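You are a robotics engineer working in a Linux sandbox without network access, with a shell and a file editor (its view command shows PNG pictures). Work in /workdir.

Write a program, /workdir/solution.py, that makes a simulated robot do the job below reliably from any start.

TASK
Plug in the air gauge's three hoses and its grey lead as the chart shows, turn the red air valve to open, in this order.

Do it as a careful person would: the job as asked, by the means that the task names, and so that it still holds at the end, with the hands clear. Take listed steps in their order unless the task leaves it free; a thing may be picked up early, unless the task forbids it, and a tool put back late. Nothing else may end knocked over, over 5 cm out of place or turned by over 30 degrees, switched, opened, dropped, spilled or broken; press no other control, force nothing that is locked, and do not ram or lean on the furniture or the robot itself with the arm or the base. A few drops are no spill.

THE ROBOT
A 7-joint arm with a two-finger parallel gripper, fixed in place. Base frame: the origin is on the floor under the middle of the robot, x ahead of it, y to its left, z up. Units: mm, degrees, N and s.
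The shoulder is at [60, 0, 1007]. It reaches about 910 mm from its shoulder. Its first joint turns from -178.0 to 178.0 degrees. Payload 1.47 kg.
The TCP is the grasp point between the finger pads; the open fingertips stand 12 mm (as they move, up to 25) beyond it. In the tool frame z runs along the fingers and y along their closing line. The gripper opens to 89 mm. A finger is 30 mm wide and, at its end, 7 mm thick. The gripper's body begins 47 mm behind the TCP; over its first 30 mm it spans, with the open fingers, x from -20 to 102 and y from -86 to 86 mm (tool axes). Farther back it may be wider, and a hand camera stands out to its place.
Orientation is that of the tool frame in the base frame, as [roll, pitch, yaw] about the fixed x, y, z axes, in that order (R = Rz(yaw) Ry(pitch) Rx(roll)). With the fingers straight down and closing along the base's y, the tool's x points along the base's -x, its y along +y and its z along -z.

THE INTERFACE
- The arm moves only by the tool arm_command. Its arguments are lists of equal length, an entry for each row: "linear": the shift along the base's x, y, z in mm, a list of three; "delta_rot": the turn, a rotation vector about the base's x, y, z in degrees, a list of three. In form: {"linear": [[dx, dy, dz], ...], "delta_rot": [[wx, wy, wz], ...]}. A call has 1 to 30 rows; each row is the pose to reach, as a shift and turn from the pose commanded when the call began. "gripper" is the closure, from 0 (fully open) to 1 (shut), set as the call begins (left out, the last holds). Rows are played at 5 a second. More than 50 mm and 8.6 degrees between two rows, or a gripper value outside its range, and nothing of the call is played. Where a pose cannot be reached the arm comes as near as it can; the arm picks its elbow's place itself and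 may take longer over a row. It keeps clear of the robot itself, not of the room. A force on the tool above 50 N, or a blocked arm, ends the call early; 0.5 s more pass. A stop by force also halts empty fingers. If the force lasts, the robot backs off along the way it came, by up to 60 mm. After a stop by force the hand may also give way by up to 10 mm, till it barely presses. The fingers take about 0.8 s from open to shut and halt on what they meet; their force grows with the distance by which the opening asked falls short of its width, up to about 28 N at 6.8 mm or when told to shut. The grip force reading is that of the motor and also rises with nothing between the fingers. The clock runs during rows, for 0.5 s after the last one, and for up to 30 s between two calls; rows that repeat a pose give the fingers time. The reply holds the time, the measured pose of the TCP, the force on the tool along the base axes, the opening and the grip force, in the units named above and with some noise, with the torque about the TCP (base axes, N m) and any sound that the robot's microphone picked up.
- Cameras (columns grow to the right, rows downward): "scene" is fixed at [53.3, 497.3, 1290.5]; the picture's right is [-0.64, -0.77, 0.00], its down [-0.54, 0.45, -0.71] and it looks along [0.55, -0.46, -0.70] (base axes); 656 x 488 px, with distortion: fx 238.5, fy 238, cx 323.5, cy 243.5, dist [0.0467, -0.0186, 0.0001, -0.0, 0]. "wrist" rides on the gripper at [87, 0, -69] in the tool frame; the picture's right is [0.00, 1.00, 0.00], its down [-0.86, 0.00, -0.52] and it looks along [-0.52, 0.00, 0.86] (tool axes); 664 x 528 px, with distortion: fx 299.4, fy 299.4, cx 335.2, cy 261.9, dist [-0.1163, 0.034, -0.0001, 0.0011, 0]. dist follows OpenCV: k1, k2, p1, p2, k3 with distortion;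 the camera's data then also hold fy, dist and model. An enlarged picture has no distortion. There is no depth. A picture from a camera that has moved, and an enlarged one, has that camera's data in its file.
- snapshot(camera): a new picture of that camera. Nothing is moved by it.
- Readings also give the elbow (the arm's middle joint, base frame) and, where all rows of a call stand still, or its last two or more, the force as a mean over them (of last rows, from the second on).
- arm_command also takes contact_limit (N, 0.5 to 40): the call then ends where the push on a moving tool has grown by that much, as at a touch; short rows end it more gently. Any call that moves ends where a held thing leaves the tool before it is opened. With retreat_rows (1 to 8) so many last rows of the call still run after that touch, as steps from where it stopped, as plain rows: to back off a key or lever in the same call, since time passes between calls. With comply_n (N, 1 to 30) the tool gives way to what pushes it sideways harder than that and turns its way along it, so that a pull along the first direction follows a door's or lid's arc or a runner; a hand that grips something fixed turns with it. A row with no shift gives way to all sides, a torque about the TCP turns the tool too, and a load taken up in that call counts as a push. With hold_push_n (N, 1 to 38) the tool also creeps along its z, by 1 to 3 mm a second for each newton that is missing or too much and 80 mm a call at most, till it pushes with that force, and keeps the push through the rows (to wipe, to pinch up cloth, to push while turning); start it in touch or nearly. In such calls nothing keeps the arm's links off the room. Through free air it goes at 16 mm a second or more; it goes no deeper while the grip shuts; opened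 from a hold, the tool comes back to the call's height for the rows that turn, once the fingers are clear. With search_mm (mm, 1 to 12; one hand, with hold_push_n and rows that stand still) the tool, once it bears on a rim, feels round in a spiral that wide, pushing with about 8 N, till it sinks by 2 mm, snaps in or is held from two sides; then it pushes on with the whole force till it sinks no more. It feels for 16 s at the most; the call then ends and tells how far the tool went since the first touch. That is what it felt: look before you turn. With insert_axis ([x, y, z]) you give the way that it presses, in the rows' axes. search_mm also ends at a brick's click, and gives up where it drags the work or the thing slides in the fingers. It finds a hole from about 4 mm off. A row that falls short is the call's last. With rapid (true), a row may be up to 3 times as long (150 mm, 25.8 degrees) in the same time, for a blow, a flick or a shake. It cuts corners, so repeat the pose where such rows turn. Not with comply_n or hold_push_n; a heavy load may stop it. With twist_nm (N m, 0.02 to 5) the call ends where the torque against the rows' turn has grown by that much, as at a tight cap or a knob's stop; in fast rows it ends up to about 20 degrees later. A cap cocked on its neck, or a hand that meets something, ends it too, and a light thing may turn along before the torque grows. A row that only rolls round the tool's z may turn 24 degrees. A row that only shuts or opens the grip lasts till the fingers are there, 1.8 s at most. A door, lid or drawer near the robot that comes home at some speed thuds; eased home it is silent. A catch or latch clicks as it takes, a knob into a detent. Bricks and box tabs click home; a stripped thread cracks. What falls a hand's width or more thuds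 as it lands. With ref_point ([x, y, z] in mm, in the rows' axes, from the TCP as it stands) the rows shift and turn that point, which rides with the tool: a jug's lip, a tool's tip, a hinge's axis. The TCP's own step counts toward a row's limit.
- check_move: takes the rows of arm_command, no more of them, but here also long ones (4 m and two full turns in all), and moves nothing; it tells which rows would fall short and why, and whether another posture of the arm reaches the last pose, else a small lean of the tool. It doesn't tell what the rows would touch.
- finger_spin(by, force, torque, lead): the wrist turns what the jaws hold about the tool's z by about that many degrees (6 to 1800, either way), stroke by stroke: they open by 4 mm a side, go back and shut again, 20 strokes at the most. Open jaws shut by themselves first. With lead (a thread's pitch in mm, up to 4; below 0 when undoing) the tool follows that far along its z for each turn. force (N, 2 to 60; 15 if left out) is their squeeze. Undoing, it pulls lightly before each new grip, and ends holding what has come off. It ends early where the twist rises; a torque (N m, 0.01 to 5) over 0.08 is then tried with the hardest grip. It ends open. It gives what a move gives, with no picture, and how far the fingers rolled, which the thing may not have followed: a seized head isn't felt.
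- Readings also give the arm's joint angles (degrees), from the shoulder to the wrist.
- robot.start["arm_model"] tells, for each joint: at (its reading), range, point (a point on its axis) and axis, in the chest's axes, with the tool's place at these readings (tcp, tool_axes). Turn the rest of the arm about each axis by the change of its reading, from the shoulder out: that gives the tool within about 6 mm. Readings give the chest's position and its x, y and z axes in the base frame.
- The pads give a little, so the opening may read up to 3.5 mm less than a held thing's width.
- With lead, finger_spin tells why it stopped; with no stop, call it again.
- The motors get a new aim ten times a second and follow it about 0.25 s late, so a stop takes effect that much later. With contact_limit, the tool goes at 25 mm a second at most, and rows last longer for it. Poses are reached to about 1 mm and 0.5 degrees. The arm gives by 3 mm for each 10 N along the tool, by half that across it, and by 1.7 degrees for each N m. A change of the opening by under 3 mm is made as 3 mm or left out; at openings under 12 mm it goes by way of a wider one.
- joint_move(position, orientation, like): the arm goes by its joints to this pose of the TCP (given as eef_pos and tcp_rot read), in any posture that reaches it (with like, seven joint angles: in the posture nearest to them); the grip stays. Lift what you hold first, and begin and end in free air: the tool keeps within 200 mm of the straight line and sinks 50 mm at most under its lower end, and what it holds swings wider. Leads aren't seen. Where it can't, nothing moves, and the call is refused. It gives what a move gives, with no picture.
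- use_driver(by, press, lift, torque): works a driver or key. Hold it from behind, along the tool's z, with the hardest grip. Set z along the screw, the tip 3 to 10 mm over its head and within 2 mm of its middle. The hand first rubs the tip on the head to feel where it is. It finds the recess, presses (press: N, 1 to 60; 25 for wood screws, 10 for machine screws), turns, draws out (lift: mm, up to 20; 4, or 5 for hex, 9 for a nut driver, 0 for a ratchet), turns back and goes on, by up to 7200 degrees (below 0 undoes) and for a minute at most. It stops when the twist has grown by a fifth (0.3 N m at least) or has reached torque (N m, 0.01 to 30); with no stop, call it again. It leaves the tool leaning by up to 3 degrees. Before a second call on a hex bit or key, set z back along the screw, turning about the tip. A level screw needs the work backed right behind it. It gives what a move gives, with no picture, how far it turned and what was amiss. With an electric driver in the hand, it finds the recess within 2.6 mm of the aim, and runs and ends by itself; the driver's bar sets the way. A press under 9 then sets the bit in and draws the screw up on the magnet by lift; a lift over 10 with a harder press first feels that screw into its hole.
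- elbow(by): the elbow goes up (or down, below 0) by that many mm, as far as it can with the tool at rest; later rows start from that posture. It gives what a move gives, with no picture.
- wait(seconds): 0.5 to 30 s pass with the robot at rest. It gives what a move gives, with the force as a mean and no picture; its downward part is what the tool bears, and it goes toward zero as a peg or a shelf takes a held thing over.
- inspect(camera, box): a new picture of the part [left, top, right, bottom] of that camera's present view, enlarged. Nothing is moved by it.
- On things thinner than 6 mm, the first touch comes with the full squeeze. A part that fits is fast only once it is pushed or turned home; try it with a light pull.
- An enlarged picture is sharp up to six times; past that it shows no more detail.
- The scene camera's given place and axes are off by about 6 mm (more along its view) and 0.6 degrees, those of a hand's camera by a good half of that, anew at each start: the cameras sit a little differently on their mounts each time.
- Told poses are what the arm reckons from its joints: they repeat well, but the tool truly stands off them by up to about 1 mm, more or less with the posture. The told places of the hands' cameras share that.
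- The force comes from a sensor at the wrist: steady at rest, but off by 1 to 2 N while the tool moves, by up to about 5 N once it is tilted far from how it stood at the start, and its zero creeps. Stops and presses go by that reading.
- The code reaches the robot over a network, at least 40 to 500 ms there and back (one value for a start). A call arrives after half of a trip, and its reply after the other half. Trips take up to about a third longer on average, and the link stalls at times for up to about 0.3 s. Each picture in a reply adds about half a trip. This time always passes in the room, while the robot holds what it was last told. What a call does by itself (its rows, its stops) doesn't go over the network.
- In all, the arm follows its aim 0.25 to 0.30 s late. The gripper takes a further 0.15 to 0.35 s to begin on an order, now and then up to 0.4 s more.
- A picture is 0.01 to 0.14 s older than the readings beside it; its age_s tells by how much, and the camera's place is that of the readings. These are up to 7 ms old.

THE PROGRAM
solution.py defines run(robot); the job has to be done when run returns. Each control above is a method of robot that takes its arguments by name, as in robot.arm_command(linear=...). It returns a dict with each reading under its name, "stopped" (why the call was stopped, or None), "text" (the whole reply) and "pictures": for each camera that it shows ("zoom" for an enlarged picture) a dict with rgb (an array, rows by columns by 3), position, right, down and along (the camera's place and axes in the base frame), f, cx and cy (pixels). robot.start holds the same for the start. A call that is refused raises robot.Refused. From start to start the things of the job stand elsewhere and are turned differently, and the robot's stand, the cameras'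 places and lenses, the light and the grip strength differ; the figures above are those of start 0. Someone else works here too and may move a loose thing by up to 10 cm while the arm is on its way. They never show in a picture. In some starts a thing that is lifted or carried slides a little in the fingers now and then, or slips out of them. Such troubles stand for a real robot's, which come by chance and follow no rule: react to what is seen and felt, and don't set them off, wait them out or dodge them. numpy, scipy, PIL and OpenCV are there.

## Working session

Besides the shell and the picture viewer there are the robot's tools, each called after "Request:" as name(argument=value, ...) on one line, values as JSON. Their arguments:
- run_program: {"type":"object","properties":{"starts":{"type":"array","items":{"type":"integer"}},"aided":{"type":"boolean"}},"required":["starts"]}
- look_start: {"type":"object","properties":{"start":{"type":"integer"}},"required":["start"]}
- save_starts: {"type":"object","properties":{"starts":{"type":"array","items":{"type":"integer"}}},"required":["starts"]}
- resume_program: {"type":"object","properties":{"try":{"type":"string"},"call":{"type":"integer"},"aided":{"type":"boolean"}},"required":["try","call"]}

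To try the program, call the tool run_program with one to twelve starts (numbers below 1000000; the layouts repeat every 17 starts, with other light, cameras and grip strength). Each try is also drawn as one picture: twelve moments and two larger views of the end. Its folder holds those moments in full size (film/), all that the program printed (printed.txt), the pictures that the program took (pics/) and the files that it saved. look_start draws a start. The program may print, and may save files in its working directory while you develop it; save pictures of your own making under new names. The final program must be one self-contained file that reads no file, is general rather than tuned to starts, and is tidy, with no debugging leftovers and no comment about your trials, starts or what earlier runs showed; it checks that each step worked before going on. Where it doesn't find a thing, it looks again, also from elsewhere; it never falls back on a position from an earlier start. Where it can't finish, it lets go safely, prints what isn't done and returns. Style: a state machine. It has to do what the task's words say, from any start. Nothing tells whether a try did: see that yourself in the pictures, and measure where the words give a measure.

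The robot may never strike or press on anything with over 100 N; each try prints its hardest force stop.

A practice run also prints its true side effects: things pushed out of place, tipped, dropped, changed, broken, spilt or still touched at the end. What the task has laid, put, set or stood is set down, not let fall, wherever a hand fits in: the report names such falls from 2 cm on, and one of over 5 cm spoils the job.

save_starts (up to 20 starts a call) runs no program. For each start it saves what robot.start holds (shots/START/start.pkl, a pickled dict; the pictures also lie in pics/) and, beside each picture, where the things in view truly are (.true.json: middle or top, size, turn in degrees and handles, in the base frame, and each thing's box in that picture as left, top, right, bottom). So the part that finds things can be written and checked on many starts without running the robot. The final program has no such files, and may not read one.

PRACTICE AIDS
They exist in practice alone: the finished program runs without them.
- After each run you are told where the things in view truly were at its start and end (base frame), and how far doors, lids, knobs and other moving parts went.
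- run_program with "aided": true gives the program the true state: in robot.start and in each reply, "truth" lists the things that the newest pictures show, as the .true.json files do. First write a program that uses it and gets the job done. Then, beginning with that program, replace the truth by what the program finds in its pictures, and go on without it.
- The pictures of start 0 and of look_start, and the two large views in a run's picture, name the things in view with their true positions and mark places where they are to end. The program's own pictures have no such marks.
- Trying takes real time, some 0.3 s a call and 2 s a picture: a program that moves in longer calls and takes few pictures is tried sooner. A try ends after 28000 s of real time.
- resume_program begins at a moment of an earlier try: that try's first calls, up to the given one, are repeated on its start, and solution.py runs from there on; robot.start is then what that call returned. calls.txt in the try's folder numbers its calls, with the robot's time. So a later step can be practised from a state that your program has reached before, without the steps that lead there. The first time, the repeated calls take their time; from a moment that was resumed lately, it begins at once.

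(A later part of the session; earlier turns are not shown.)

```bash
cd /workdir && cat dev/p4_plugs.py dev/p6_plan.py
```

```text
# ---------------------------------------------------------------- plugs and cords

PLUG_AXIS = 7.35        # height of a lying plug's axis
PLUG_WIDTHS = 13.0, 18.3    # as the gripper may read them
PIN_TIP, BODY_FRONT, BODY_BACK, BOOT_BACK = 26.0, 12.0, -16.0, -26.0    # from the plug's middle
CORD_LENGTH = 420.0
CORD_STEP = 6.0


class Plug:
    """A plug: its middle, the way that its pin points and the run of its cord.
    One that has not been seen, only inferred from its cord, has no score."""

    def __init__(self, colour, place, yaw, score=0.0):
        self.colour, self.place, self.yaw, self.score = colour, vec(*place[:2], PLUG_AXIS), yaw, score
        self.cord = np.zeros((0, 3))

    def at(self, along):
        return self.place + along * heading(self.yaw)

    def uncurled(self, socket):
        """This plug, with its yaw so counted that turning it to the socket puts no curl in its cord."""
        away = 180 if socket == WIRING[self.colour][0] else 0
        self.yaw = away + wrap(self.yaw - away)
        return self

    def far_end(self):
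        """The other plug, as it would lie if the cord ran straight on from where it is lost to view."""
        yaw = bearing(self.cord[-1] - self.cord[-4])
        unseen = np.arange(1, CORD_LENGTH / CORD_STEP - len(self.cord) + 2)[:, None] * CORD_STEP * heading(yaw)
        cord = np.vstack([self.cord, self.cord[-1] + unseen])[::-1]
        plug = Plug(self.colour, cord[0] - BOOT_BACK * heading(yaw), yaw)
        plug.cord = cord
        return plug


def tint(view, points):
    """Logarithm of the colour at the points."""
    return np.log(view.sample(view.rgb.astype(np.float32), points) + 5)


def cord_paints(shade):
    """How well each cell fits each cord's colour and the plugs' black boots, given
    the logarithm of its colour over that of the bare bench."""
    red, green, blue = np.moveaxis(shade, -1, 0)
    cool, light = blue - red, shade.mean(-1)
    paints = {'blue': ramp(cool, 0.35, 0.8),
              'red': ramp(red - green, 0.3, 0.75),
              'yellow': ramp(green - blue, 0.3, 0.8) * (1 - ramp(red - green, 0.35, 0.6)),
              'boot': ramp(-shade.max(-1), 0.55, 1.0)}
    near_blue = cv2.dilate(ramp(cool, 0.3, 0.45), np.ones((5, 5), np.uint8))
    paints['grey'] = ramp(cool, 0.04, 0.11) * (1 - near_blue) * (1 - paints['boot']) * (1 - ramp(light, 0.0, 0.15))
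    return paints


def body_corners(place, yaw, back=BODY_BACK, front=BODY_FRONT, radius=8.5):
    ring = np.radians(np.arange(0, 360, 60))
    corners = [(along, radius * math.cos(a), radius * math.sin(a)) for along in (back, front) for a in ring]
    return place + np.array(corners) @ turn('z', yaw).T


def seat(socket):
    """Middle of a plug that is home in this socket."""
    return vec(SOCKETS[socket], -BODY_FRONT, SOCKET_HEIGHT)


class BenchMap:
    """What lies at one level over the bench top, pieced together from the nearest of some views."""

    def __init__(self, views, low, high, cell, plugged=(), level=PLUG_AXIS):
        self.low, self.cell = np.array(low, float), cell
        columns, rows = np.ceil((np.array(high) - self.low) / cell).astype(int)
        plane = sheet((*low, level), (cell, 0, 0), (0, cell, 0), columns, rows)
        shade, nearest = np.zeros((rows, columns, 3), np.float32), np.full((rows, columns), np.inf)
        for view in views:
            free = unhidden(view)
            for x0, x1, y0, y1, top in BOXES:
                free[view.outline(grid((x0, x1), (y0, y1), (level, top)))] = 0
            for socket in plugged:
                free[view.outline(body_corners(seat(socket), 90, BOOT_BACK - 6, radius=12))] = 0
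            shown = view.sample(free, plane) > 0
            distance = np.where(shown, np.linalg.norm(plane - view.place, axis=-1), np.inf)
            if shown.any():
                own = tint(view, plane)
                own -= np.median(own[distance <= np.percentile(distance[shown], 40)], axis=0)
                better = distance < nearest
                shade[better], nearest[better] = own[better], distance[better]
        self.shown = np.isfinite(nearest)
        bare = (np.abs(shade[..., 2] - shade[..., 0]) < 0.07) & (np.abs(shade.mean(2)) < 0.5) & self.shown
        beyond = np.flatnonzero((bare.sum(1) < 0.35 * self.shown.sum(1)) & (plane[:, 0, 1] < -180))
        self.edge = plane[beyond.max(), 0, 1] if len(beyond) else low[1]
        coarse = np.clip(cv2.resize(shade, None, fx=cell / 3, fy=cell / 3, interpolation=cv2.INTER_AREA), -0.5, 0.3)
        ground = cv2.medianBlur(np.uint8((coarse - coarse.mean(2, keepdims=True)) * 200 + 128.5), 21)
        ground = cv2.resize((ground.astype(np.float32) - 128) / 200, (columns, rows))
        self.shade = blur((shade - ground) * self.shown[..., None], 0.6 / cell)
        self.paints = {name: paint * self.shown for name, paint in cord_paints(self.shade).items()}

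    def read(self, image, points):
        cells = (np.asarray(points)[..., :2] - self.low) / self.cell
        return ndimage.map_coordinates(image, [cells[..., 1], cells[..., 0]], order=1)

    def likeness(self, colour, poses):
        """How much each of the poses (x, y, yaw) looks like a plug of this colour."""
        cos, sin = np.cos(np.radians(poses[:, 2:])), np.sin(np.radians(poses[:, 2:]))

        def mean(paint, along, across):
            a, b = grid(along, across).T
            points = np.stack([poses[:, :1] + a * cos - b * sin, poses[:, 1:2] + a * sin + b * cos], -1)
            return self.read(self.paints[paint], points).mean(1)

        body = np.linspace(-12, 10, 7)
        return (0.55 * mean(colour, body, (-7, -3.5, 0, 3.5, 7)) + 0.35 * mean('boot', (-23, -21, -19), (-2, 0, 2))
                + 0.1 * mean(colour, (-34, -30), (-1, 1)) - 0.25 * mean(colour, body, (-10.5, 10.5))
                - 0.15 * mean(colour, (14.5, 18), (-7, 7)) - 0.1 * mean(colour, (-22, -19), (-8, 8)))

    def plugs(self, colour):
        """What looks like a plug of this colour, the likeliest first."""
        blobs = disc_mean(self.paints[colour], 0, 8 / self.cell)
        found = []
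        for _ in range(5):
            row, column = np.unravel_index(np.argmax(blobs), blobs.shape)
            if blobs[row, column] < 0.4:
                break
            cv2.circle(blobs, (int(column), int(row)), round(20 / self.cell), 0, -1)
            pose = vec(*(self.low + self.cell * vec(column, row)), 0)
            for shifts, turns in ((np.arange(-12, 13, 3), np.arange(-180, 180, 12)),
                                  (np.arange(-3, 3.1, 1), np.arange(-12, 13, 3)),
                                  (np.arange(-1, 1.1, 0.33), np.arange(-4, 4.1, 1))):
                poses = pose + grid(shifts, shifts, turns)
                scores = self.likeness(colour, poses)
                pose = poses[scores > scores.max() - 0.004].mean(0) if len(turns) < 20 else poses[np.argmax(scores)]
            found.append(Plug(colour, pose[:2], wrap(pose[2]), scores.max()))
        distinct = []
        for plug in sorted(found, key=lambda p: -p.score):
            if plug.score > 0.45 and all(np.linalg.norm(plug.place - p.place) > 14 for p in distinct):
                plug.cord = self.trace(plug)
                distinct.append(plug)
        return distinct

    def seat_gap(self, socket, colour):
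        """How far a plug of this colour stands out from home in the socket; None if there is none."""
        poses = vec(*seat(socket)[:2], 90) + grid(np.arange(-3, 3.1, 1), np.arange(-13, 4.1, 0.5), (-4, 0, 4))
        scores = self.likeness(colour, poses)
        if scores.max() < 0.5:
            return None
        return seat(socket)[1] - poses[scores > scores.max() - 0.01, 1].mean()

    def trace(self, plug):
        """Points along a plug's cord, as far as it can be followed."""
        paint = blur(self.paints[plug.colour], 1.5 / self.cell)
        paths, ways, totals = plug.at(BOOT_BACK)[None, None, :2], vec(plug.yaw + 180), vec(0)
        best, best_total = paths[0], 0.0
        bends = vec(-24, -12, -5, 0, 5, 12, 24)
        for _ in range(round(CORD_LENGTH / CORD_STEP) - 1):
            new_ways = (ways[:, None] + bends).ravel()
            parents = np.repeat(np.arange(len(ways)), len(bends))
            ends = paths[parents, -1] + CORD_STEP * headings(new_ways)[:, :2]
            gains = self.read(paint, ends) - 0.3 - np.tile((bends / 40) ** 2, len(ways))
            order = np.argsort(-(totals[parents] + gains))
            _, first = np.unique(np.round(np.c_[ends / 1.5, new_ways / 10][order]), axis=0, return_index=True)
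            keep = order[np.sort(first)[:80]]
            paths = np.concatenate([paths[parents[keep]], ends[keep, None]], 1)
            ways, totals = new_ways[keep], totals[parents[keep]] + gains[keep]
            if totals[0] > best_total:
                best, best_total = paths[0], totals[0]
            elif totals[0] < best_total - 3:
                break
        return np.c_[best, np.full(len(best), 2.5)]

# ---------------------------------------------------------------- planning grasps

def hand_points(opening):
    """Points on the hand's outside, in the tool's axes from between the fingertips."""
    parts = [grid(np.linspace(-16, 16, 5), (side * (opening / 2 + out),), (-height,))
             for side in (1, -1) for height, out in ((0, 7), (12, 14), (27, 14), (42, 14))]
    parts += [grid((-8, 0, 8), (side * (opening / 2 + out),), (-height,))
              for side in (1, -1) for height, out in ((45, 21), (52, 29), (58, 36), (63, 44), (68, 52), (78, 52))]
    parts.append(grid(np.linspace(-22, 28, 5), np.linspace(-53, 53, 9), (-72, -100)))
    parts += [grid((x,), (-13, 0, 13), (-height,)) for x, height in ((96, 92), (108, 112), (75, 105), (50, 125))]
    parts.append(grid((-58, -40), (-18, 0, 18), (-105,)))
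    return np.vstack(parts)


def clearance(points, plugged=()):
    """Distance of each point from the devices and the plugs that stand out of them."""
    boxes = np.vstack([BOXES] + [(SOCKETS[s] - 9, SOCKETS[s] + 9, -55, 0, SOCKET_HEIGHT + 9) for s in plugged])
    x, y, z = np.moveaxis(np.asarray(points, float)[..., None], -2, 0)
    gaps = np.stack([np.maximum(boxes[:, 0] - x, x - boxes[:, 1]),
                     np.maximum(boxes[:, 2] - y, y - boxes[:, 3]), z - boxes[:, 4]])
    return (np.linalg.norm(np.maximum(gaps, 0), axis=0) + np.minimum(gaps.max(0), 0)).min(-1)


def corner_drop(axes, opening):
    """How far the fingers' lowest corner lies under the point between their tips."""
    return 15 * abs(axes[2, 0]) + (opening / 2 + 7) * abs(axes[2, 1])


class Grasp:
    """A hold on a plug, or on its cord so far (arc) behind its boot, from the bench."""

    def __init__(self, plug, arc, point, angles, opening, clutter, cost):
        self.plug, self.arc, self.point, self.angles = plug, arc, point, angles
        self.opening, self.clutter, self.cost = opening, clutter, cost
        self.axes = attitude(*angles)
        down = self.axes[:, 2]
        self.tip = point + down * (corner_drop(self.axes, opening) - point[2]) / down[2]


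def follow_hand(grasp, shifts, turns):
    """Where the plug, the way that it points and the cord behind the hand come to lie after each of some
    moves.  Near the hand they move with it; farther along the cord, the plug is trailed or pushed."""
    plug, hands = grasp.plug, grasp.point + shifts
    length = span(plug.place - grasp.point)
    pointing = bearing(plug.place - grasp.point) if grasp.arc else plug.yaw
    pushed = np.maximum(shifts @ heading(pointing), 0)[:, None] * heading(pointing)
    trailing = plug.place + pushed - hands
    trailing *= length / np.maximum(span(trailing), 1)[:, None]
    stiff = float(np.interp(grasp.arc, (50, 130, 190, 270), (1, 0.9, 0.6, 0.2)))
    places = hands + stiff * length * headings(pointing + turns) + (1 - stiff) * trailing
    return places, plug.yaw + stiff * turns, hands - 90 * headings(pointing + turns)


class Planner:
    """Chooses grasps and moves from a map of the bench top, away from where holds have failed."""

    def __init__(self, arm, bench, plugged, bad_holds=()):
        self.arm, self.bench, self.plugged, self.bad_holds = arm, bench, plugged, bad_holds
        self.anything = np.max(list(bench.paints.values()), 0)
        self.others = {colour: np.max([bench.paints[c] for c in WIRING if c != colour], 0) for colour in WIRING}

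    def clutter(self, colour, point, yaw, thickness, opening, aside=0.0):
        """Area in mm2 of whatever else lies under the fingers or between them."""
        along, across = grid(np.arange(-17, 18, 2), np.arange(-opening / 2 - 8, opening / 2 + 8.1, 1) + aside).T
        points = point + along[:, None] * heading(yaw) + across[:, None] * heading(yaw + 90)
        beside = np.abs(across) > thickness / 2 + 2.5
        weight = np.where(np.abs(across - aside) > opening / 2 - 1, 1.0, 0.5)
        found = np.where(beside, self.bench.read(self.anything, points), self.bench.read(self.others[colour], points))
        return 2 * float((ramp(found, 0.3, 0.7) * weight).sum())

    def fits(self, grasp):
        outward = bearing(grasp.tip - self.arm.shoulder)
        return (abs(grasp.angles[0] - outward) < 152 and self.arm.spare_reach(grasp.tip, grasp.axes) > 10
                and all(span(grasp.point - place) > radius for place, radius in self.bad_holds)
                and clearance(grasp.tip + hand_points(grasp.opening) @ grasp.axes.T, self.plugged).min() > 3)

    def first_fitting(self, grasps):
        return next((g for g in sorted(grasps, key=lambda g: g.cost) if self.fits(g)), None)

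    def body_grasps(self, plug, offsets, flips, pitches, rolls):
        for offset, opening, aside in itertools.product(offsets, (28, 23), (0, -3, 3)):
            if not plug.score or abs(aside) > opening / 2 - 10:
                continue
            clutter = self.clutter(plug.colour, plug.at(offset), plug.yaw, 17, opening, aside)
            point = plug.at(offset) + aside * heading(plug.yaw + 90)
            for flip, pitch, roll in itertools.product(flips, pitches, rolls):
                cost = (clutter / 10 + (28 - opening) / 10 + abs(aside) / 6 + abs(offset + 7) / 10
                        + abs(pitch - 9) / 6 + (roll / 9) ** 2)
                angles = vec(self.arm.unwind(plug.yaw + flip, point), pitch, roll)
                yield Grasp(plug, 0, point, angles, opening, clutter, cost)

    def cord_grasps(self, plug):
        aloft = [seat(socket) for socket in WIRING[plug.colour] if socket in self.plugged]
        shown = self.bench.read(self.bench.paints[plug.colour], plug.cord) > 0.4
        for k in range(4, len(plug.cord) - 3, 2):
            point, yaw = plug.cord[k], bearing(plug.cord[k - 2] - plug.cord[k + 2])
            if (not shown[k - 1:k + 2].any() or point[1] < self.bench.edge + 22
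                    or any(np.linalg.norm(point - place) < 135 for place in aloft)):
                continue
            clutter = self.clutter(plug.colour, point, yaw, 7, 18)
            for flip, pitch, roll in itertools.product((0, 180), (0, 8), (0, -5, 5, -9, 9)):
                angles = vec(self.arm.unwind(yaw + flip, point), pitch, roll)
                cost = (1 + clutter / 10 + k * CORD_STEP / 70 + pitch / 8 + (roll / 6) ** 2
                        + abs(angles[0] - bearing(point - self.arm.shoulder)) / 300)
                yield Grasp(plug, k * CORD_STEP, point, angles, 18, clutter, cost)

    def grasp_to_plug_in(self, plug, tolerated):
        """A hold with the pin towards the camera and the fingers clear of the body's front."""
        grasps = self.body_grasps(plug, (-7, -10), (0,), (9, 14), (0, -5, 5, -9, 9, -13, 13))
        return self.first_fitting(g for g in grasps if g.clutter < tolerated and abs(g.angles[0] - plug.yaw) < 1)

    def grasp_to_shift(self, plug):
        """Any hold by which a plug can be moved."""
        grasps = itertools.chain(self.body_grasps(plug, (-7, 3, 12), (0, 180), (0, 9, 18), (0, -9, 9, -16, 16)),
                                 self.cord_grasps(plug))
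        return self.first_fitting(g for g in grasps if g.clutter < 150)

    def bare_spot(self):
        """A place on the bench top, in front of the devices, that is far from every cord."""
        room = ndimage.distance_transform_edt((self.anything < 0.4) & self.bench.shown) * self.bench.cell
        spots = grid(np.arange(0, 450, 10), np.arange(-200, -79, 10), (0,))
        return spots[np.argmax(np.minimum(self.bench.read(room, spots), 60) - np.abs(spots[:, 0] - 250) / 20)]

    def shift_for(self, grasp, far_end, errand):
        """Shift and turn of the hand that leave the plug where it is easy to take.  The errand gives the cost
        of the plug's places and of how far the hand draws away from the cord's far end."""
        plug, arm = grasp.plug, self.arm
        moves = grid(np.arange(-300, 301, 12), np.arange(-160, 161, 16), (0, -20, 20, -40, 40, -70, 70))
        shifts, turns = np.c_[moves[:, :2], np.zeros(len(moves))], moves[:, 2]
        hands = grasp.point + shifts
        places, yaws, tails = follow_hand(grasp, shifts, turns)
        drawn = span(hands - far_end) - span(grasp.point - far_end)

        def outward(points):
            return np.degrees(np.arctan2(*(points - arm.shoulder).T[1::-1]))

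        effort = np.abs(shifts @ heading(grasp.angles[0] + 90)) / 120 + span(shifts) / 200 + np.abs(turns) / 70
        room = clearance(places, self.plugged)
        walls = (over(-room, -60, 3) + over(-room, -95, 35) + over(places[:, 1], -50, 40)
                 + over(-clearance(hands, self.plugged), -min(70, clearance(grasp.point, self.plugged)), 1)
                 + over(-clearance(tails), -15, 10))
        edges = over(self.bench.edge + 100 - places[:, 1], 0, 40) + over(-places[:, 0], 330, 4)
        for points, margin in ((places, 55), (hands, 35), (tails, 10)):
            edges += over(self.bench.edge + margin - points[:, 1], 0, 4)
        reach = (over(span(places - arm.shoulder), arm.stretch + 30, 8) + over(-span(places - arm.shoulder), -320, 10)
                 + over(span(hands - arm.shoulder), arm.stretch + 60, 1) + over(np.abs(yaws - outward(places)), 135, 5)
                 + over(np.abs(grasp.angles[0] + turns - outward(hands)), 150, 1))
        reach += sum(over(-span(places - place), -radius - 15, 5) for place, radius in self.bad_holds)
        if any(end in self.plugged for end in WIRING[plug.colour]):
            reach += over(drawn, max(CORD_LENGTH - grasp.arc - 40 - span(grasp.point - far_end), 0), 2)
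        crowding = self.crowding(grasp, places, yaws, hands, tails)
        best = np.argmin(effort + walls + edges + reach + crowding + errand(places, drawn))
        return shifts[best], turns[best]

    def crowding(self, grasp, places, yaws, hands, tails):
        """Cost of laying a plug and its cord on others, and of dragging the plug against them."""
        plug = grasp.plug
        crowd = blur(self.others[plug.colour], 9 / self.bench.cell)
        cost = 8 * sum(self.bench.read(crowd, places + along * headings(yaws)) for along in (-25, -7, 12))
        cost += sum(self.bench.read(crowd, hands + part * (tails - hands)) for part in (0, 0.3, 0.6, 0.9, 1.2))
        if grasp.arc > 55:
            lengths = np.maximum(span(places - plug.place), 1)[:, None]
            ways = (places - plug.place) / lengths
            met = np.max([self.bench.read(crowd, plug.place + (12 + part * (lengths - 12)) * ways)
                          for part in np.linspace(0, 1, 12)], 0)
            cost += met + (14 * met + (0 if plug.score else 2)) * (ways @ heading(plug.yaw + 90)) ** 2
        return cost
```

```bash
cd /workdir && cat dev/x_full.py dev/dbg.py dev/maps.py dev/mkres.py dev/t_choose.py dev/ed.py; ls runs/018_start22 | head -60; cat runs/018_start22/log.txt | cut -c1-200 | head -150
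```

```text
import pickle
MOST_ROUNDS=26
_LOG=open('log.txt','w'); _DATA=[]
def _w(*a): print(*a,file=_LOG,flush=True)
def _f(x,n=1): return '['+' '.join(('%.'+str(n)+'f')%v for v in x)+']'
class _Spy:
    def __init__(s,robot): s._r=robot; s.start=robot.start; s.Refused=robot.Refused; s.job=None; s.n=0; s.truth=robot.start.get('truth'); s.state=''
    def __getattr__(s,name):
        f=getattr(s._r,name)
        def call(**k):
            r=f(**k); s.n+=1
            if r.get('pictures'):
                s.truth=r.get('truth'); j=s.job; a=j.arm
                info=dict(n=s.n,state=s.state,truth=s.truth,frame=(a.frame.origin,a.frame.yaw),mount=a.mount,tip=a.tip,axes=a.axes,opening=a.opening,held=j.hold.middle if j.hold else None,socket=j.socket,colour=j.plug.colour if j.plug else None,plugged=dict(j.gaps),shoulder=a.shoulder)
                _DATA.append(info); pickle.dump(_DATA,open('data.pkl','wb'))
            return r
        return call
_note=Arm.note
def _note2(self,reply):
    r=_note(self,reply); j=self.robot.job
    ex=[l[:70]+(l[70:120] if 'reach' in l else '') for l in reply['text'].splitlines() if 'short' in l or 'heard' in l]
    _w('  #%d t%.0f'%(self.robot.n,reply['t']),_f(self.tip),_f(self.angles),'F',_f(self.force),'w',self.opening,('d %.1f e %s T %s'%(j.depth(),_f(j.from_home()[[0,2]]),_f(self.frame.axes.T@reply['torque'],2)) if j and j.hold and j.socket and j.depth()>-16 else ''),'J',_f([reply['joint angles'][i] for i in (2,4,5,6)],0),(reply['stopped'] or '')[:60],*ex)
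    return r
Arm.note=_note2
_best=EdgeFit.best
def _best2(self,m,p):
    r=_best(self,m,p); _w('   fit',_f(r[0]),round(r[1],2),'guess',_f(m),round(p,1)); return r
EdgeFit.best=_best2
def _wrapstate(name):
    f=getattr(Job,name)
    def g(self):
        spy=self.arm.robot; spy.state=name; gr=self.grasp
        _w('==',name,*([self.socket,self.plug.colour,_f(self.plug.place[:2],0),round(self.plug.yaw),'arc',gr.arc,_f(gr.angles,0),'open',gr.opening,'clutter',round(gr.clutter)] if name in('pick','shift','carry','haul') else [self.socket] if name=='take_in_socket' else []))
        try: r=f(self)
        except Exception as e: _w('!! TROUBLE',name,e); raise
        if name=='look' and self.bench is not None:
            im=draw_map(self.bench,self.loose.values(),0.5); cv2.putText(im,'#%d'%spy.n,(4,14),0,0.5,(255,255,255),1)
            for c,pair in WIRING.items():
                for s in pair:
                    if s in self.gaps: cv2.circle(im,(int((SOCKETS[s]+380)*.5),48),4,{'blue':(255,80,0),'red':(0,0,255),'yellow':(0,220,255),'grey':(200,200,200)}[c],-1 if self.gaps[s]<3 else 1)
            cv2.imwrite('map%02d.png'%self.rounds,im); _w('   edge',self.bench.edge,'gaps',_f(self.gaps.values()),{s:(_f(p.place[:2],0),round(p.yaw),round(float(p.score),2)) for s,p in self.loose.items()})
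        if name=='tug': _w('   socket_error',_f(self.socket_error))
        if name=='look_at_valve': _w('   lever',self.lever)
        if name=='touch_bench': _w('   frame',_f(self.arm.frame.origin),round(self.arm.frame.yaw,2),_f(self.arm.mount,2))
        return r
    g.__name__=name; setattr(Job,name,g)
for _n in 'find_bench look_round survey look touch_bench choose pick carry take_aim enter draw_back push_home tug take_in_socket shift put_down set_down let_go recover haul look_at_valve turn_valve report'.split():
    if hasattr(Job,_n): _wrapstate(_n)
_sf=Planner.shift_for
def _sf2(self,g,far,e):
    r=_sf(self,g,far,e); _w('   move',_f(r[0][:2],0),r[1],'expect',_f(follow_hand(g,r[0][None],np.array([r[1]]))[0][0,:2],0)); return r
Planner.shift_for=_sf2
def run(robot):
    spy=_Spy(robot); job=Job(spy); spy.job=job
    if 'RESUME' in globals(): RESUME(job)
    else: job.run()

def draw_map(M, plugs=(), scale=1.0):
    im=np.clip(np.exp(M.shade)*170,0,255).astype(np.uint8)[...,::-1].copy(); im[~M.shown]=60
    k=M.cell*scale; im=cv2.resize(im,None,fx=k,fy=k,interpolation=cv2.INTER_LINEAR)
    px=lambda p: tuple(int(round(v)) for v in ((np.array(p[:2])-M.low)/M.cell+0.5)*k-0.5)
    for p in plugs:
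        n=heading(p.yaw+90)*10
        cv2.polylines(im,[np.array([px(p.at(12)+n),px(p.at(26)),px(p.at(12)-n),px(p.at(-16)-n),px(p.at(-16)+n)])],True,(255,0,255),1)
        for c in p.cord[::2]: cv2.circle(im,px(c),1,(0,0,0),-1)
    im=im[::-1].copy()
    for p in plugs:
        x,y=px(p.place); cv2.putText(im,'%s%.2f'%(p.colour[0],p.score),(x-15,im.shape[0]-y-14),0,0.4,(120,0,120),1)
    return im
import sys,glob,cv2,numpy as np
ims=[cv2.imread(f) for d in sys.argv[1:] for f in sorted(glob.glob(d+'/map*.png'))]
while len(ims)%3: ims.append(ims[0]*0)
cv2.imwrite('/tmp/m.png',np.vstack([np.hstack(ims[i:i+3]) for i in range(0,len(ims),3)]))
# usage: mkres.py RUN CALL  -> writes dev/x_res.py (RESUME hook with that run's frame)
import sys,pickle,base64,re,numpy as np
d=sys.argv[1]; D=pickle.load(open(d+'/data.pkl','rb')); i=[x for x in D if x['n']<=int(sys.argv[2])][-1]
s=int(re.search(r'start(\d+)',d).group(1))%17; st=pickle.load(open(f'/workdir/shots/{s}/start.pkl','rb'))
keep={k:st[k] for k in ('arm_model','chest position','chest axes')}
body=sys.argv[3] if len(sys.argv)>3 else 'job.find_bench=lambda: job.let_go; job.find_bench.__name__="x"; job.run()'
open('/workdir/dev/x_res.py','w').write(f'''
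_KEEP={keep!r}
_run=run
def run(robot):
    robot.start.update({{k:v for k,v in _KEEP.items() if k not in robot.start}})
    robot.start['pictures']=robot.snapshot(camera='wrist')['pictures']
    _run(robot)
def RESUME(job):
    job.arm.frame=Frame({i['frame'][0].tolist()},{float(i['frame'][1])}); job.arm.mount=np.array({i['mount'].tolist()}); job.surveyed=job.touched=True
    {body}
''')
import sys,time; sys.path.insert(0,'/workdir/dev')
from lib import *
exec(open('/workdir/dev/dbg.py').read())
import pickle,glob,cam,os,re
def looks(d):
    D=pickle.load(open(d+'/data.pkl','rb')); Z=sorted(glob.glob(d+'/pics/*.png'),key=lambda f:int(os.path.basename(f).split('_')[0]))[2:]
    G=[];last=None
    for f,i in zip(Z,D):
        if i['state']=='look':
            if last is None or last['state']!='look' or len(G[-1])>=7: G.append([])
            G[-1].append((f,i))
        last=i
    return G
def job_at(d,k):
    s=int(re.search(r'start(\d+)',d).group(1))%17
    class R: start=pickle.load(open(f'/workdir/shots/{s}/start.pkl','rb'))
    j=Job(R); g=looks(d)[k]; i=g[0][1]; j.arm.frame=Frame(*i['frame']); j.arm.mount=i['mount']
    V=[View(cam.load(f),j.arm.frame,i['mount']) for f,_ in g]
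    if not j.take_stock(V): j.infer_the_rest()
    return j,V,g
if __name__=='__main__':
  ims=[]
  for a in sys.argv[1:]:
    d,k=a.split(':'); t=time.time(); j,V,g=job_at(d,int(k)); t1=time.time()
    try: st=j.choose()
    except Trouble as e: print(a,e); continue
    t2=time.time(); gr=j.grasp
    mv=j.better_place() if st.__name__=='shift' else None
    print(a,st.__name__,dict(j.tries),gr.point.round(),gr.arc,gr.angles.round(),round(gr.clutter),mv,'t %.1f %.1f %.1f'%(t1-t,t2-t1,time.time()-t2))
    im=draw_map(j.bench,j.loose.values(),0.5); px=lambda p:(int((p[0]+380)*.5),int((110-p[1])*.5))
    cv2.circle(im,px(gr.point),5,(0,160,0),2)
    if mv: cv2.arrowedLine(im,px(gr.point),px(gr.point+mv[0]),(0,160,0),1)
    ims.append(im)
  while len(ims)%3: ims.append(ims[0]*0)
  cv2.imwrite('/tmp/m.png',np.vstack([np.hstack(ims[i:i+3]) for i in range(0,len(ims),3)]))
def sub(f,a,b,n=1):
    f='/workdir/dev/'+f; s=open(f).read(); assert s.count(a)>=1,(f,a); open(f,'w').write(s.replace(a,b,n))
def cut(f,a,z,b):
    f='/workdir/dev/'+f; s=open(f).read(); i=s.index(a); j=s.index(z,i) if z else len(s); open(f,'w').write(s[:i]+b+s[j:])
calls.txt
data.pkl
film
film.png
log.txt
map01.png
map02.png
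map03.png
map04.png
map05.png
map06.png
map07.png
map08.png
map09.png
map10.png
map11.png
map12.png
map13.png
map14.png
map15.png
map16.png
map17.png
map18.png
map19.png
map20.png
map21.png
map22.png
map23.png
map24.png
map25.png
map26.png
map27.png
pics
printed.txt
solution.py
== find_bench
== survey
  #1 t4 [199.9 -160.1 219.5] [90.0 9.8 0.2] F [-0.4 -0.1 0.5] w 88.9  J [30 14 53 -29] 
  #2 t8 [84.7 -103.2 101.6] [180.2 22.2 -18.2] F [0.3 0.0 0.6] w 88.9  J [21 45 34 -141] 
  #4 t12 [140.5 -140.8 93.8] [89.9 23.8 -0.2] F [0.2 0.1 0.3] w 88.9  J [30 31 8 -35] 
  #6 t16 [70.0 -112.1 100.5] [-0.1 20.2 14.0] F [-0.3 0.4 0.4] w 88.9  J [97 18 29 90] 
  #8 t19 [435.9 -102.8 101.6] [-0.3 21.7 18.0] F [0.4 0.2 0.2] w 88.9  J [138 26 12 42] 
  #10 t23 [498.8 -151.4 86.1] [90.3 42.2 -0.1] F [0.3 0.5 0.1] w 88.9  J [150 83 45 -117] 
  #12 t26 [330.0 -149.7 88.3] [89.9 33.9 0.2] F [0.2 0.1 0.1] w 88.9  J [140 80 23 -104] 
  #14 t30 [398.2 -127.6 107.3] [159.9 15.1 -18.3] F [0.1 0.0 0.2] w 88.9  J [143 49 47 -150] 
== look
  #16 t34 [300.4 -180.2 220.5] [90.0 9.7 0.2] F [0.0 0.1 0.3] w 88.9  J [142 -3 55 -30] 
  #17 t38 [300.1 -179.8 220.4] [90.1 10.1 0.0] F [0.1 0.4 0.2] w 88.9  J [23 12 55 -41] 
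  #18 t40 [580.4 -172.7 225.5] [89.9 16.1 0.1] F [-0.2 0.4 0.2] w 88.9  J [13 8 64 -58] 
  #20 t43 [269.1 -173.0 224.9] [89.9 15.8 0.0] F [0.3 0.4 0.2] w 88.9  J [23 20 50 -44] 
  #22 t45 [-39.9 -172.5 226.3] [89.9 15.7 0.0] F [0.2 0.4 0.2] w 88.9  J [48 30 54 -8] 
   edge -262.5 gaps [] {'supply OUT': ('[-131 -218]', 188, 0.92), 'readout AIR': ('[330 -146]', 9, 0.98), 'ring gauge IN': ('[-158 -98]', 183, 0.95), 'readout A': ('[307 -70]', 4, 0.96), 'readout B': 
== touch_bench
  #24 t50 [370.4 -80.4 25.8] [90.0 9.3 -0.1] F [-0.8 0.2 0.2] w 16.8  J [26 -15 33 -24] 
  #25 t51 [370.4 -80.1 26.2] [90.0 9.4 -0.2] F [-0.2 0.3 0.2] w 16.8  J [26 -15 33 -24] 
  #26 t54 [370.4 -79.8 1.1] [90.0 9.4 -0.2] F [0.1 0.4 0.4] w 16.8  J [24 -16 30 -23] stopped in row 13: the force on the tool changed by as much 
   frame [417.1 452.5 739.4] -44.7 [-4.79 2.81 -1.70 0.16 0.13 -0.42]
== choose
== shift ring gauge IN red [-158 -98] 183 arc 0 [183 9 0] open 28 clutter 0
   move [-60 32] 0.0 expect [-218 -66]
  #27 t59 [-86.3 -94.1 94.8] [183.7 12.1 0.0] F [0.1 -0.5 0.1] w 27.6  J [58 -11 45 -73] 
  #30 t61 [-152.8 -97.4 26.5] [182.9 9.0 0.0] F [0.1 -0.2 0.1] w 27.6  J [46 -24 38 -56] 
  #31 t62 [-152.6 -97.5 26.6] [182.9 9.0 0.0] F [0.0 -0.3 0.1] w 27.6  J [46 -24 38 -56] 
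  #32 t65 [-151.2 -97.8 2.2] [182.9 8.9 0.0] F [0.3 -0.3 0.1] w 28.0  J [44 -26 35 -55] stopped in row 11: the force on the tool changed by as much 
  #33 t67 [-151.2 -97.8 2.5] [182.9 9.0 0.0] F [0.3 -0.5 0.4] w 16.4  J [44 -26 35 -55] 
  #34 t69 [-211.7 -65.6 34.1] [182.9 8.9 0.0] F [-0.1 0.0 -0.2] w 16.4  J [43 -26 44 -51] 
== set_down
  #35 t71 [-211.6 -65.7 34.1] [182.9 8.9 0.0] F [0.0 0.0 -0.3] w 16.4  J [43 -26 44 -51] 
  #36 t73 [-211.7 -65.3 4.2] [182.9 8.9 0.0] F [0.0 0.0 0.3] w 16.4  J [41 -28 40 -50] 
== let_go
  #37 t75 [-211.6 -65.3 4.2] [182.9 8.9 0.0] F [0.0 0.0 0.4] w 28.3  J [41 -28 40 -50] 
  #38 t77 [-208.5 -65.3 150.4] [182.9 8.9 0.0] F [0.3 0.2 -0.0] w 28.3  J [51 -17 57 -55] 
== look
  #39 t80 [-40.4 -173.0 225.6] [90.3 15.8 0.2] F [-0.2 0.3 -0.2] w 88.9  J [46 29 53 -7] 
  #41 t83 [270.6 -172.6 225.7] [90.0 16.2 0.1] F [0.1 0.4 0.2] w 88.9  J [17 18 50 -42] 
  #43 t86 [580.0 -172.7 224.9] [90.0 15.8 -0.2] F [0.0 0.2 -0.0] w 88.9  J [7 10 64 -60] 
   edge -262.5 gaps [] {'supply OUT': ('[-131 -218]', 187, 0.93), 'readout AIR': ('[330 -147]', 9, 0.96), 'ring gauge IN': ('[-220 -65]', 182, 0.94), 'readout A': ('[245 -75]', -1, 0.93), 'readout B':
== choose
== shift supply OUT blue [-131 -218] 187 arc 0 [187 9 0] open 28 clutter 0
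   move [-144 64] 0.0 expect [-275 -154]
  #45 t91 [-59.7 -209.1 95.5] [187.0 12.3 0.1] F [0.2 0.0 -0.1] w 28.0  J [41 26 45 -104] 
  #48 t93 [-124.8 -216.6 26.9] [187.6 8.8 -0.3] F [0.2 -0.0 0.2] w 28.0  J [48 6 26 -79] 
  #49 t94 [-124.5 -216.5 26.9] [187.5 8.8 -0.4] F [0.1 -0.0 0.1] w 28.0  J [48 6 26 -79] 
  #50 t97 [-125.0 -217.3 2.6] [187.6 8.8 -0.3] F [-0.1 -0.3 0.6] w 28.0  J [46 -4 22 -72] stopped in row 11: the force on the tool changed by as much 
  #51 t99 [-125.0 -217.2 3.0] [187.5 8.8 -0.4] F [-0.3 0.2 1.1] w 16.8  J [46 -4 22 -72] 
  #52 t102 [-268.8 -152.9 34.1] [187.6 8.8 -0.3] F [0.2 0.1 -0.2] w 16.8  J [39 -18 36 -50] 
== set_down
  #53 t103 [-268.4 -153.1 34.1] [187.6 8.7 -0.3] F [0.2 0.1 -0.2] w 16.8  J [39 -18 36 -50] 
  #54 t106 [-268.7 -152.7 5.2] [187.6 8.8 -0.3] F [-0.3 0.0 0.2] w 16.8  J [36 -21 33 -49] 
== let_go
  #55 t108 [-268.6 -152.8 5.2] [187.6 8.7 -0.3] F [-0.3 -0.0 0.2] w 29.0  J [36 -21 33 -49] 
  #56 t110 [-265.7 -153.1 149.3] [187.5 8.8 -0.4] F [-0.3 0.0 0.3] w 29.0  J [48 -7 51 -57] 
== look
  #57 t113 [-40.7 -172.4 225.9] [90.2 16.2 0.2] F [-0.4 -0.1 -0.0] w 88.5  J [40 23 50 -2] 
  #59 t116 [270.8 -172.9 225.7] [89.9 15.9 0.0] F [-0.4 -0.1 0.3] w 88.5  J [9 14 49 -40] 
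  #61 t119 [579.0 -172.9 225.3] [90.0 15.9 -0.0] F [-0.1 -0.1 0.1] w 88.5  J [-3 16 65 -63] 
   edge -262.5 gaps [] {'supply OUT': ('[-276 -153]', 185, 0.92), 'readout AIR': ('[189 -169]', -2, 0.9), 'ring gauge IN': ('[-219 -64]', 182, 0.95), 'readout A': ('[246 -74]', -1, 0.95), 'readout B':
== choose
== pick readout B yellow [34 -87] 145 arc 0 [145 9 0] open 28 clutter 1
  #63 t123 [93.4 -127.9 95.5] [145.1 12.1 -0.1] F [-0.4 -0.1 -0.0] w 27.6  J [22 17 38 -76] 
  #66 t125 [38.1 -90.7 25.7] [144.9 8.8 0.2] F [-0.2 0.1 0.5] w 27.6  J [22 2 28 -57] 
  #67 t126 [38.3 -90.8 25.9] [144.9 8.8 0.2] F [-0.4 -0.3 0.2] w 27.6  J [22 2 28 -57] 
  #68 t129 [38.4 -90.3 2.1] [144.9 8.8 0.2] F [-0.2 -0.1 0.4] w 27.6  J [21 -0 24 -56] stopped in row 12: the force on the tool changed by as much 
  #69 t132 [38.5 -90.3 2.2] [144.9 8.8 0.1] F [-0.1 0.3 0.2] w 16.8  J [21 -0 24 -56] 
== carry readout B yellow [33 -87] 145 arc 0 [145 9 0] open 28 clutter 2
  #70 t136 [357.7 -91.4 49.2] [90.2 8.8 -0.2] F [0.1 0.3 -0.5] w 16.8  J [4 5 34 -37] 
== take_aim
   fit [8.3 1.1 -2.0 9.5 0.7 -0.1] 0.69 guess [6.9 -0.0 -4.2] 8.8
== enter
  #72 t139 [355.9 -47.2 37.2] [89.1 9.1 0.3] F [0.2 0.2 -0.8] w 16.8 d -13.4 e [-0.3 0.4] T [0.02 0.01 -0.01] J [4 4 36 -33] 
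  #73 t140 [356.0 -43.6 37.4] [89.1 8.8 -0.1] F [0.1 0.2 -0.6] w 16.8 d -9.7 e [-0.2 0.6] T [0.00 0.00 -0.01] J [4 4 36 -32] 
  #74 t141 [356.1 -37.9 36.0] [89.6 9.2 0.3] F [-0.1 0.4 -0.5] w 16.8 d -4.0 e [-0.2 -0.7] T [-0.03 -0.04 -0.02] J [4 4 36 -33] 
  #75 t142 [356.4 -38.0 35.9] [89.5 9.2 0.3] F [-0.3 0.3 -0.6] w 16.8 d -4.1 e [0.1 -0.8] T [-0.02 -0.06 -0.03] J [4 4 36 -33] 
  #76 t144 [356.7 -33.0 35.7] [89.0 8.3 -0.1] F [0.5 -0.4 -1.4] w 16.8 d 0.9 e [0.5 -1.1] T [-0.04 -0.04 -0.02] J [4 3 38 -31] stopped in row 8: the force on the tool changed by as much a
  #77 t146 [356.4 -33.9 36.3] [89.0 8.5 -0.3] F [0.1 -1.6 -2.2] w 16.4 d -0.0 e [0.2 -0.6] T [-0.11 -0.07 -0.01] J [4 3 37 -31] 
  #78 t147 [357.0 -32.9 35.5] [89.4 8.9 -0.2] F [0.0 -4.1 -1.5] w 16.4 d 1.0 e [0.8 -1.3] T [-0.14 -0.04 -0.02] J [4 3 37 -32] 
  #79 t148 [356.7 -30.7 35.2] [89.2 8.8 0.3] F [-0.8 -5.3 -1.7] w 16.4 d 3.2 e [0.5 -1.6] T [-0.11 -0.01 0.02] J [4 4 38 -32] 
  #80 t149 [356.6 -30.2 34.9] [89.2 8.8 0.0] F [-0.3 -7.0 -0.8] w 16.4 d 3.7 e [0.4 -1.9] T [-0.13 0.01 0.01] J [4 4 37 -32] 
  #81 t150 [356.8 -27.1 34.8] [89.2 9.0 -0.1] F [0.2 -5.7 0.4] w 16.4 d 6.8 e [0.5 -2.0] T [-0.13 0.01 -0.01] J [4 3 37 -32] 
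== push_home
  #82 t152 [356.8 -26.6 35.1] [89.2 8.7 0.1] F [-1.2 -9.0 0.6] w 16.4 d 7.3 e [0.6 -1.7] T [-0.15 0.04 0.04] J [4 3 38 -31] 
  #83 t153 [356.9 -25.8 34.8] [89.1 9.2 -0.1] F [-1.7 -12.6 2.9] w 16.4 d 8.1 e [0.6 -1.9] T [-0.17 0.03 0.04] J [4 4 37 -32] 
  #84 t154 [356.8 -25.3 34.9] [89.3 8.4 0.2] F [-2.1 -15.5 2.3] w 16.4 d 8.6 e [0.6 -1.9] T [-0.20 0.04 0.07] J [4 3 39 -31] 
  #85 t155 [356.8 -25.1 35.0] [89.1 8.5 0.1] F [-1.3 -16.4 1.6] w 16.4 d 8.8 e [0.5 -1.9] T [-0.25 0.00 0.03] J [4 3 38 -31] 
  #86 t156 [356.9 -20.9 34.9] [89.4 9.1 -0.3] F [0.2 -11.3 -1.5] w 16.4 d 13.0 e [0.7 -1.8] T [-0.24 -0.07 -0.01] J [4 3 38 -31]  heard: snap
  #87 t158 [356.9 -20.9 34.7] [89.2 9.5 0.1] F [0.8 -4.8 -3.2] w 16.4 d 12.9 e [0.6 -2.0] T [-0.21 -0.10 0.00] J [4 4 37 -32] 
  #88 t159 [357.0 -20.9 34.8] [89.5 9.3 -0.1] F [1.7 -2.4 -3.3] w 16.4 d 12.9 e [0.7 -1.9] T [-0.08 -0.09 -0.08] J [4 3 37 -32] 
  #89 t160 [356.9 -20.9 34.9] [89.4 9.3 -0.2] F [2.6 -1.1 -2.1] w 16.4 d 12.9 e [0.6 -1.8] T [-0.01 -0.07 -0.06] J [4 3 37 -31] 
  #90 t161 [356.9 -20.9 34.9] [89.4 9.3 -0.2] F [2.5 0.4 -2.1] w 16.4 d 12.9 e [0.6 -1.8] T [-0.00 -0.10 -0.08] J [4 3 37 -31] 
  #91 t162 [356.8 -20.9 35.0] [89.3 9.1 0.1] F [0.3 -2.1 1.8] w 16.4 d 12.9 e [0.6 -1.8] T [0.11 -0.11 -0.03] J [4 3 38 -31] 
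  #92 t164 [356.8 -20.9 35.0] [89.3 9.1 0.1] F [1.2 2.6 -0.6] w 16.4 d 12.9 e [0.6 -1.8] T [0.13 -0.12 -0.07] J [4 3 38 -31] 
  #93 t165 [357.0 -20.9 34.9] [89.4 9.2 0.1] F [-1.1 -0.0 2.2] w 16.4 d 13.0 e [0.7 -1.8] T [0.17 -0.09 0.01] J [4 4 38 -32] 
== tug
  #94 t166 [356.7 -21.0 35.2] [88.9 8.7 0.0] F [0.5 3.1 0.6] w 16.4 d 12.9 e [0.5 -1.6] T [0.16 -0.09 -0.02] J [4 3 38 -31] 
  #95 t167 [356.9 -21.0 35.1] [89.4 8.9 0.0] F [0.7 4.3 -0.1] w 16.4 d 12.9 e [0.6 -1.7] T [0.13 -0.05 -0.03] J [4 3 38 -31] 
  #96 t168 [357.0 -21.0 35.1] [89.4 8.8 0.0] F [-0.2 1.1 1.1] w 16.4 d 13.4 e [0.3 -0.8] T [0.11 -0.04 0.00] J [4 3 38 -31] 
   socket_error [0.4 -0.5 -0.9]
== let_go
  #97 t170 [356.8 -21.0 35.1] [89.2 8.9 0.1] F [0.2 -0.2 0.2] w 28.3  J [4 3 38 -31] 
  #98 t172 [357.3 -24.1 150.7] [89.2 8.9 -0.0] F [0.1 -0.2 0.4] w 28.3  J [4 3 53 -30] 
== look
  #99 t174 [580.3 -172.9 225.0] [90.0 16.1 0.1] F [0.2 -0.1 0.1] w 88.9  J [1 14 65 -62] 
  #101 t177 [268.6 -172.7 224.9] [90.0 16.0 0.0] F [-0.1 -0.2 0.0] w 88.9  J [12 16 49 -41] 
  #103 t180 [-39.0 -173.0 226.6] [90.0 16.0 0.0] F [0.1 -0.2 0.2] w 88.9  J [41 23 51 -2] 
   edge -262.5 gaps [0.5] {'supply OUT': ('[-131 -162]', 174, 0.94), 'readout AIR': ('[334 -158]', 4, 0.94), 'ring gauge IN': ('[-219 -65]', 182, 0.95), 'readout A': ('[245 -74]', -1, 0.95), 'bore gau
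== choose
== shift supply OUT blue [-131 -162] 174 arc 0 [174 9 0] open 28 clutter 0
   move [-144 16] 0.0 expect [-275 -146]
  #105 t184 [-59.3 -169.0 94.8] [174.2 11.7 0.1] F [0.5 0.0 0.2] w 28.3  J [27 19 40 -86] 
  #108 t186 [-124.7 -162.4 26.8] [174.5 9.2 -0.0] F [-0.1 -0.3 0.1] w 28.3  J [29 4 27 -67] 
  #109 t187 [-124.3 -162.6 26.8] [174.4 9.2 -0.0] F [-0.2 -0.3 0.1] w 28.3  J [29 4 27 -67] 
  #110 t190 [-125.1 -161.5 2.4] [174.4 9.2 0.1] F [0.7 0.2 0.4] w 28.3  J [27 1 23 -65] stopped in row 11: the force on the tool changed by as much 
  #111 t192 [-125.1 -161.5 2.6] [174.4 9.2 0.1] F [0.5 -0.3 0.7] w 16.4  J [27 1 23 -65] 
  #112 t196 [-269.3 -145.6 34.4] [174.4 9.2 -0.1] F [0.2 -0.1 0.0] w 16.4  J [27 -8 32 -44] 
== set_down
  #113 t197 [-269.0 -145.6 34.5] [174.4 9.2 -0.1] F [0.2 -0.0 0.1] w 16.4  J [27 -8 32 -44] 
  #114 t199 [-269.6 -145.8 4.3] [174.4 9.2 -0.1] F [0.2 0.3 -0.5] w 16.4  J [25 -11 29 -43] 
== let_go
  #115 t201 [-269.5 -145.8 4.2] [174.4 9.2 -0.1] F [0.2 0.3 -0.3] w 28.3  J [25 -11 29 -43] 
  #116 t203 [-266.6 -146.8 150.2] [174.4 9.2 -0.2] F [0.1 0.0 -0.2] w 28.3  J [33 -1 49 -48] 
== look
  #117 t206 [-38.9 -172.8 225.1] [90.0 16.1 0.0] F [0.8 0.1 -0.2] w 88.9  J [25 10 48 8] 
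  #119 t209 [270.3 -173.0 225.1] [90.1 15.8 -0.1] F [0.6 0.3 -0.2] w 88.9  J [-8 8 48 -35] 
  #121 t212 [579.6 -172.6 225.8] [90.1 15.8 0.0] F [-0.1 0.4 0.1] w 88.9  J [-20 25 68 -68] 
  #123 t214 [639.7 -109.1 182.8] [90.1 20.1 -0.1] F [0.4 0.2 0.1] w 88.9  J [-15 30 71 -66] 
  #125 t216 [419.4 -110.4 181.4] [89.7 20.2 -0.0] F [0.2 0.3 -0.1] w 88.9  J [-17 25 44 -58] 
  #127 t219 [119.5 -109.7 182.0] [90.2 20.0 0.2] F [0.1 0.5 -0.1] w 88.9  J [3 7 32 -13] 
  #129 t221 [-169.5 -109.2 182.0] [90.0 20.0 0.1] F [0.5 0.3 -0.2] w 88.9  J [34 -15 36 41] 
   edge -261.25 gaps [1.5] {'supply OUT': ('[-275 -143]', 174, 0.94), 'readout AIR': ('[190 -137]', 5, 0.95), 'ring gauge IN': ('[-219 -64]', 182, 0.96), 'readout A': ('[247 -73]', 0, 0.97), 'readout 
== choose
== haul bore gauge IN yellow [281 -473] -96 arc 216.0 [89 0 0] open 18 clutter 0
  #131 t226 [302.6 -297.8 95.2] [88.2 11.9 -0.1] F [0.6 0.5 0.0] w 18.5  J [-28 -1 31 -43] 
  #134 t228 [302.9 -231.9 22.8] [88.6 -0.0 0.1] F [0.4 0.2 0.0] w 18.5  J [-22 7 31 -39] 
  #135 t229 [302.9 -232.0 25.1] [88.6 0.1 0.1] F [0.4 -0.1 -0.2] w 18.5  J [-22 7 32 -39] 
  #136 t230 [303.0 -232.0 24.1] [88.6 0.1 0.1] F [0.2 -0.3 0.0] w 18.5  J [-22 7 31 -39] 
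  #137 t231 [303.0 -232.0 24.1] [88.6 0.1 0.1] F [0.1 -0.2 0.0] w 18.5  J [-22 7 31 -39] 
  #138 t234 [303.0 -232.4 0.1] [88.6 -0.0 0.1] F [0.4 0.4 0.8] w 18.5  J [-20 10 27 -41] stopped in row 11: the force on the tool changed by as much 
  #139 t236 [303.0 -232.5 0.1] [88.6 0.1 0.1] F [0.5 0.4 0.4] w 3.5  J [-20 10 27 -41] 
  #140 t242 [353.4 -140.9 181.7] [178.8 -0.3 -0.2] F [1.1 3.1 -5.3] w 3.5  J [-12 2 62 -124] 
== set_down
  #141 t245 [353.2 -141.3 33.0] [178.7 -0.0 -0.1] F [0.4 0.2 0.2] w 3.5  J [-12 8 40 -128] 
  #142 t246 [353.2 -141.1 33.3] [178.7 -0.1 -0.2] F [0.3 0.3 0.2] w 3.5  J [-12 8 40 -128] 
  #143 t249 [352.8 -141.2 4.0] [178.7 -0.0 -0.2] F [-0.1 -0.1 0.5] w 3.5  J [-11 8 36 -128] stopped in row 11: the force on the tool changed by as much 
== let_go
  #144 t251 [352.8 -141.3 4.4] [178.7 -0.0 -0.2] F [-0.2 -0.5 0.7] w 17.5  J [-11 8 36 -128] 
```

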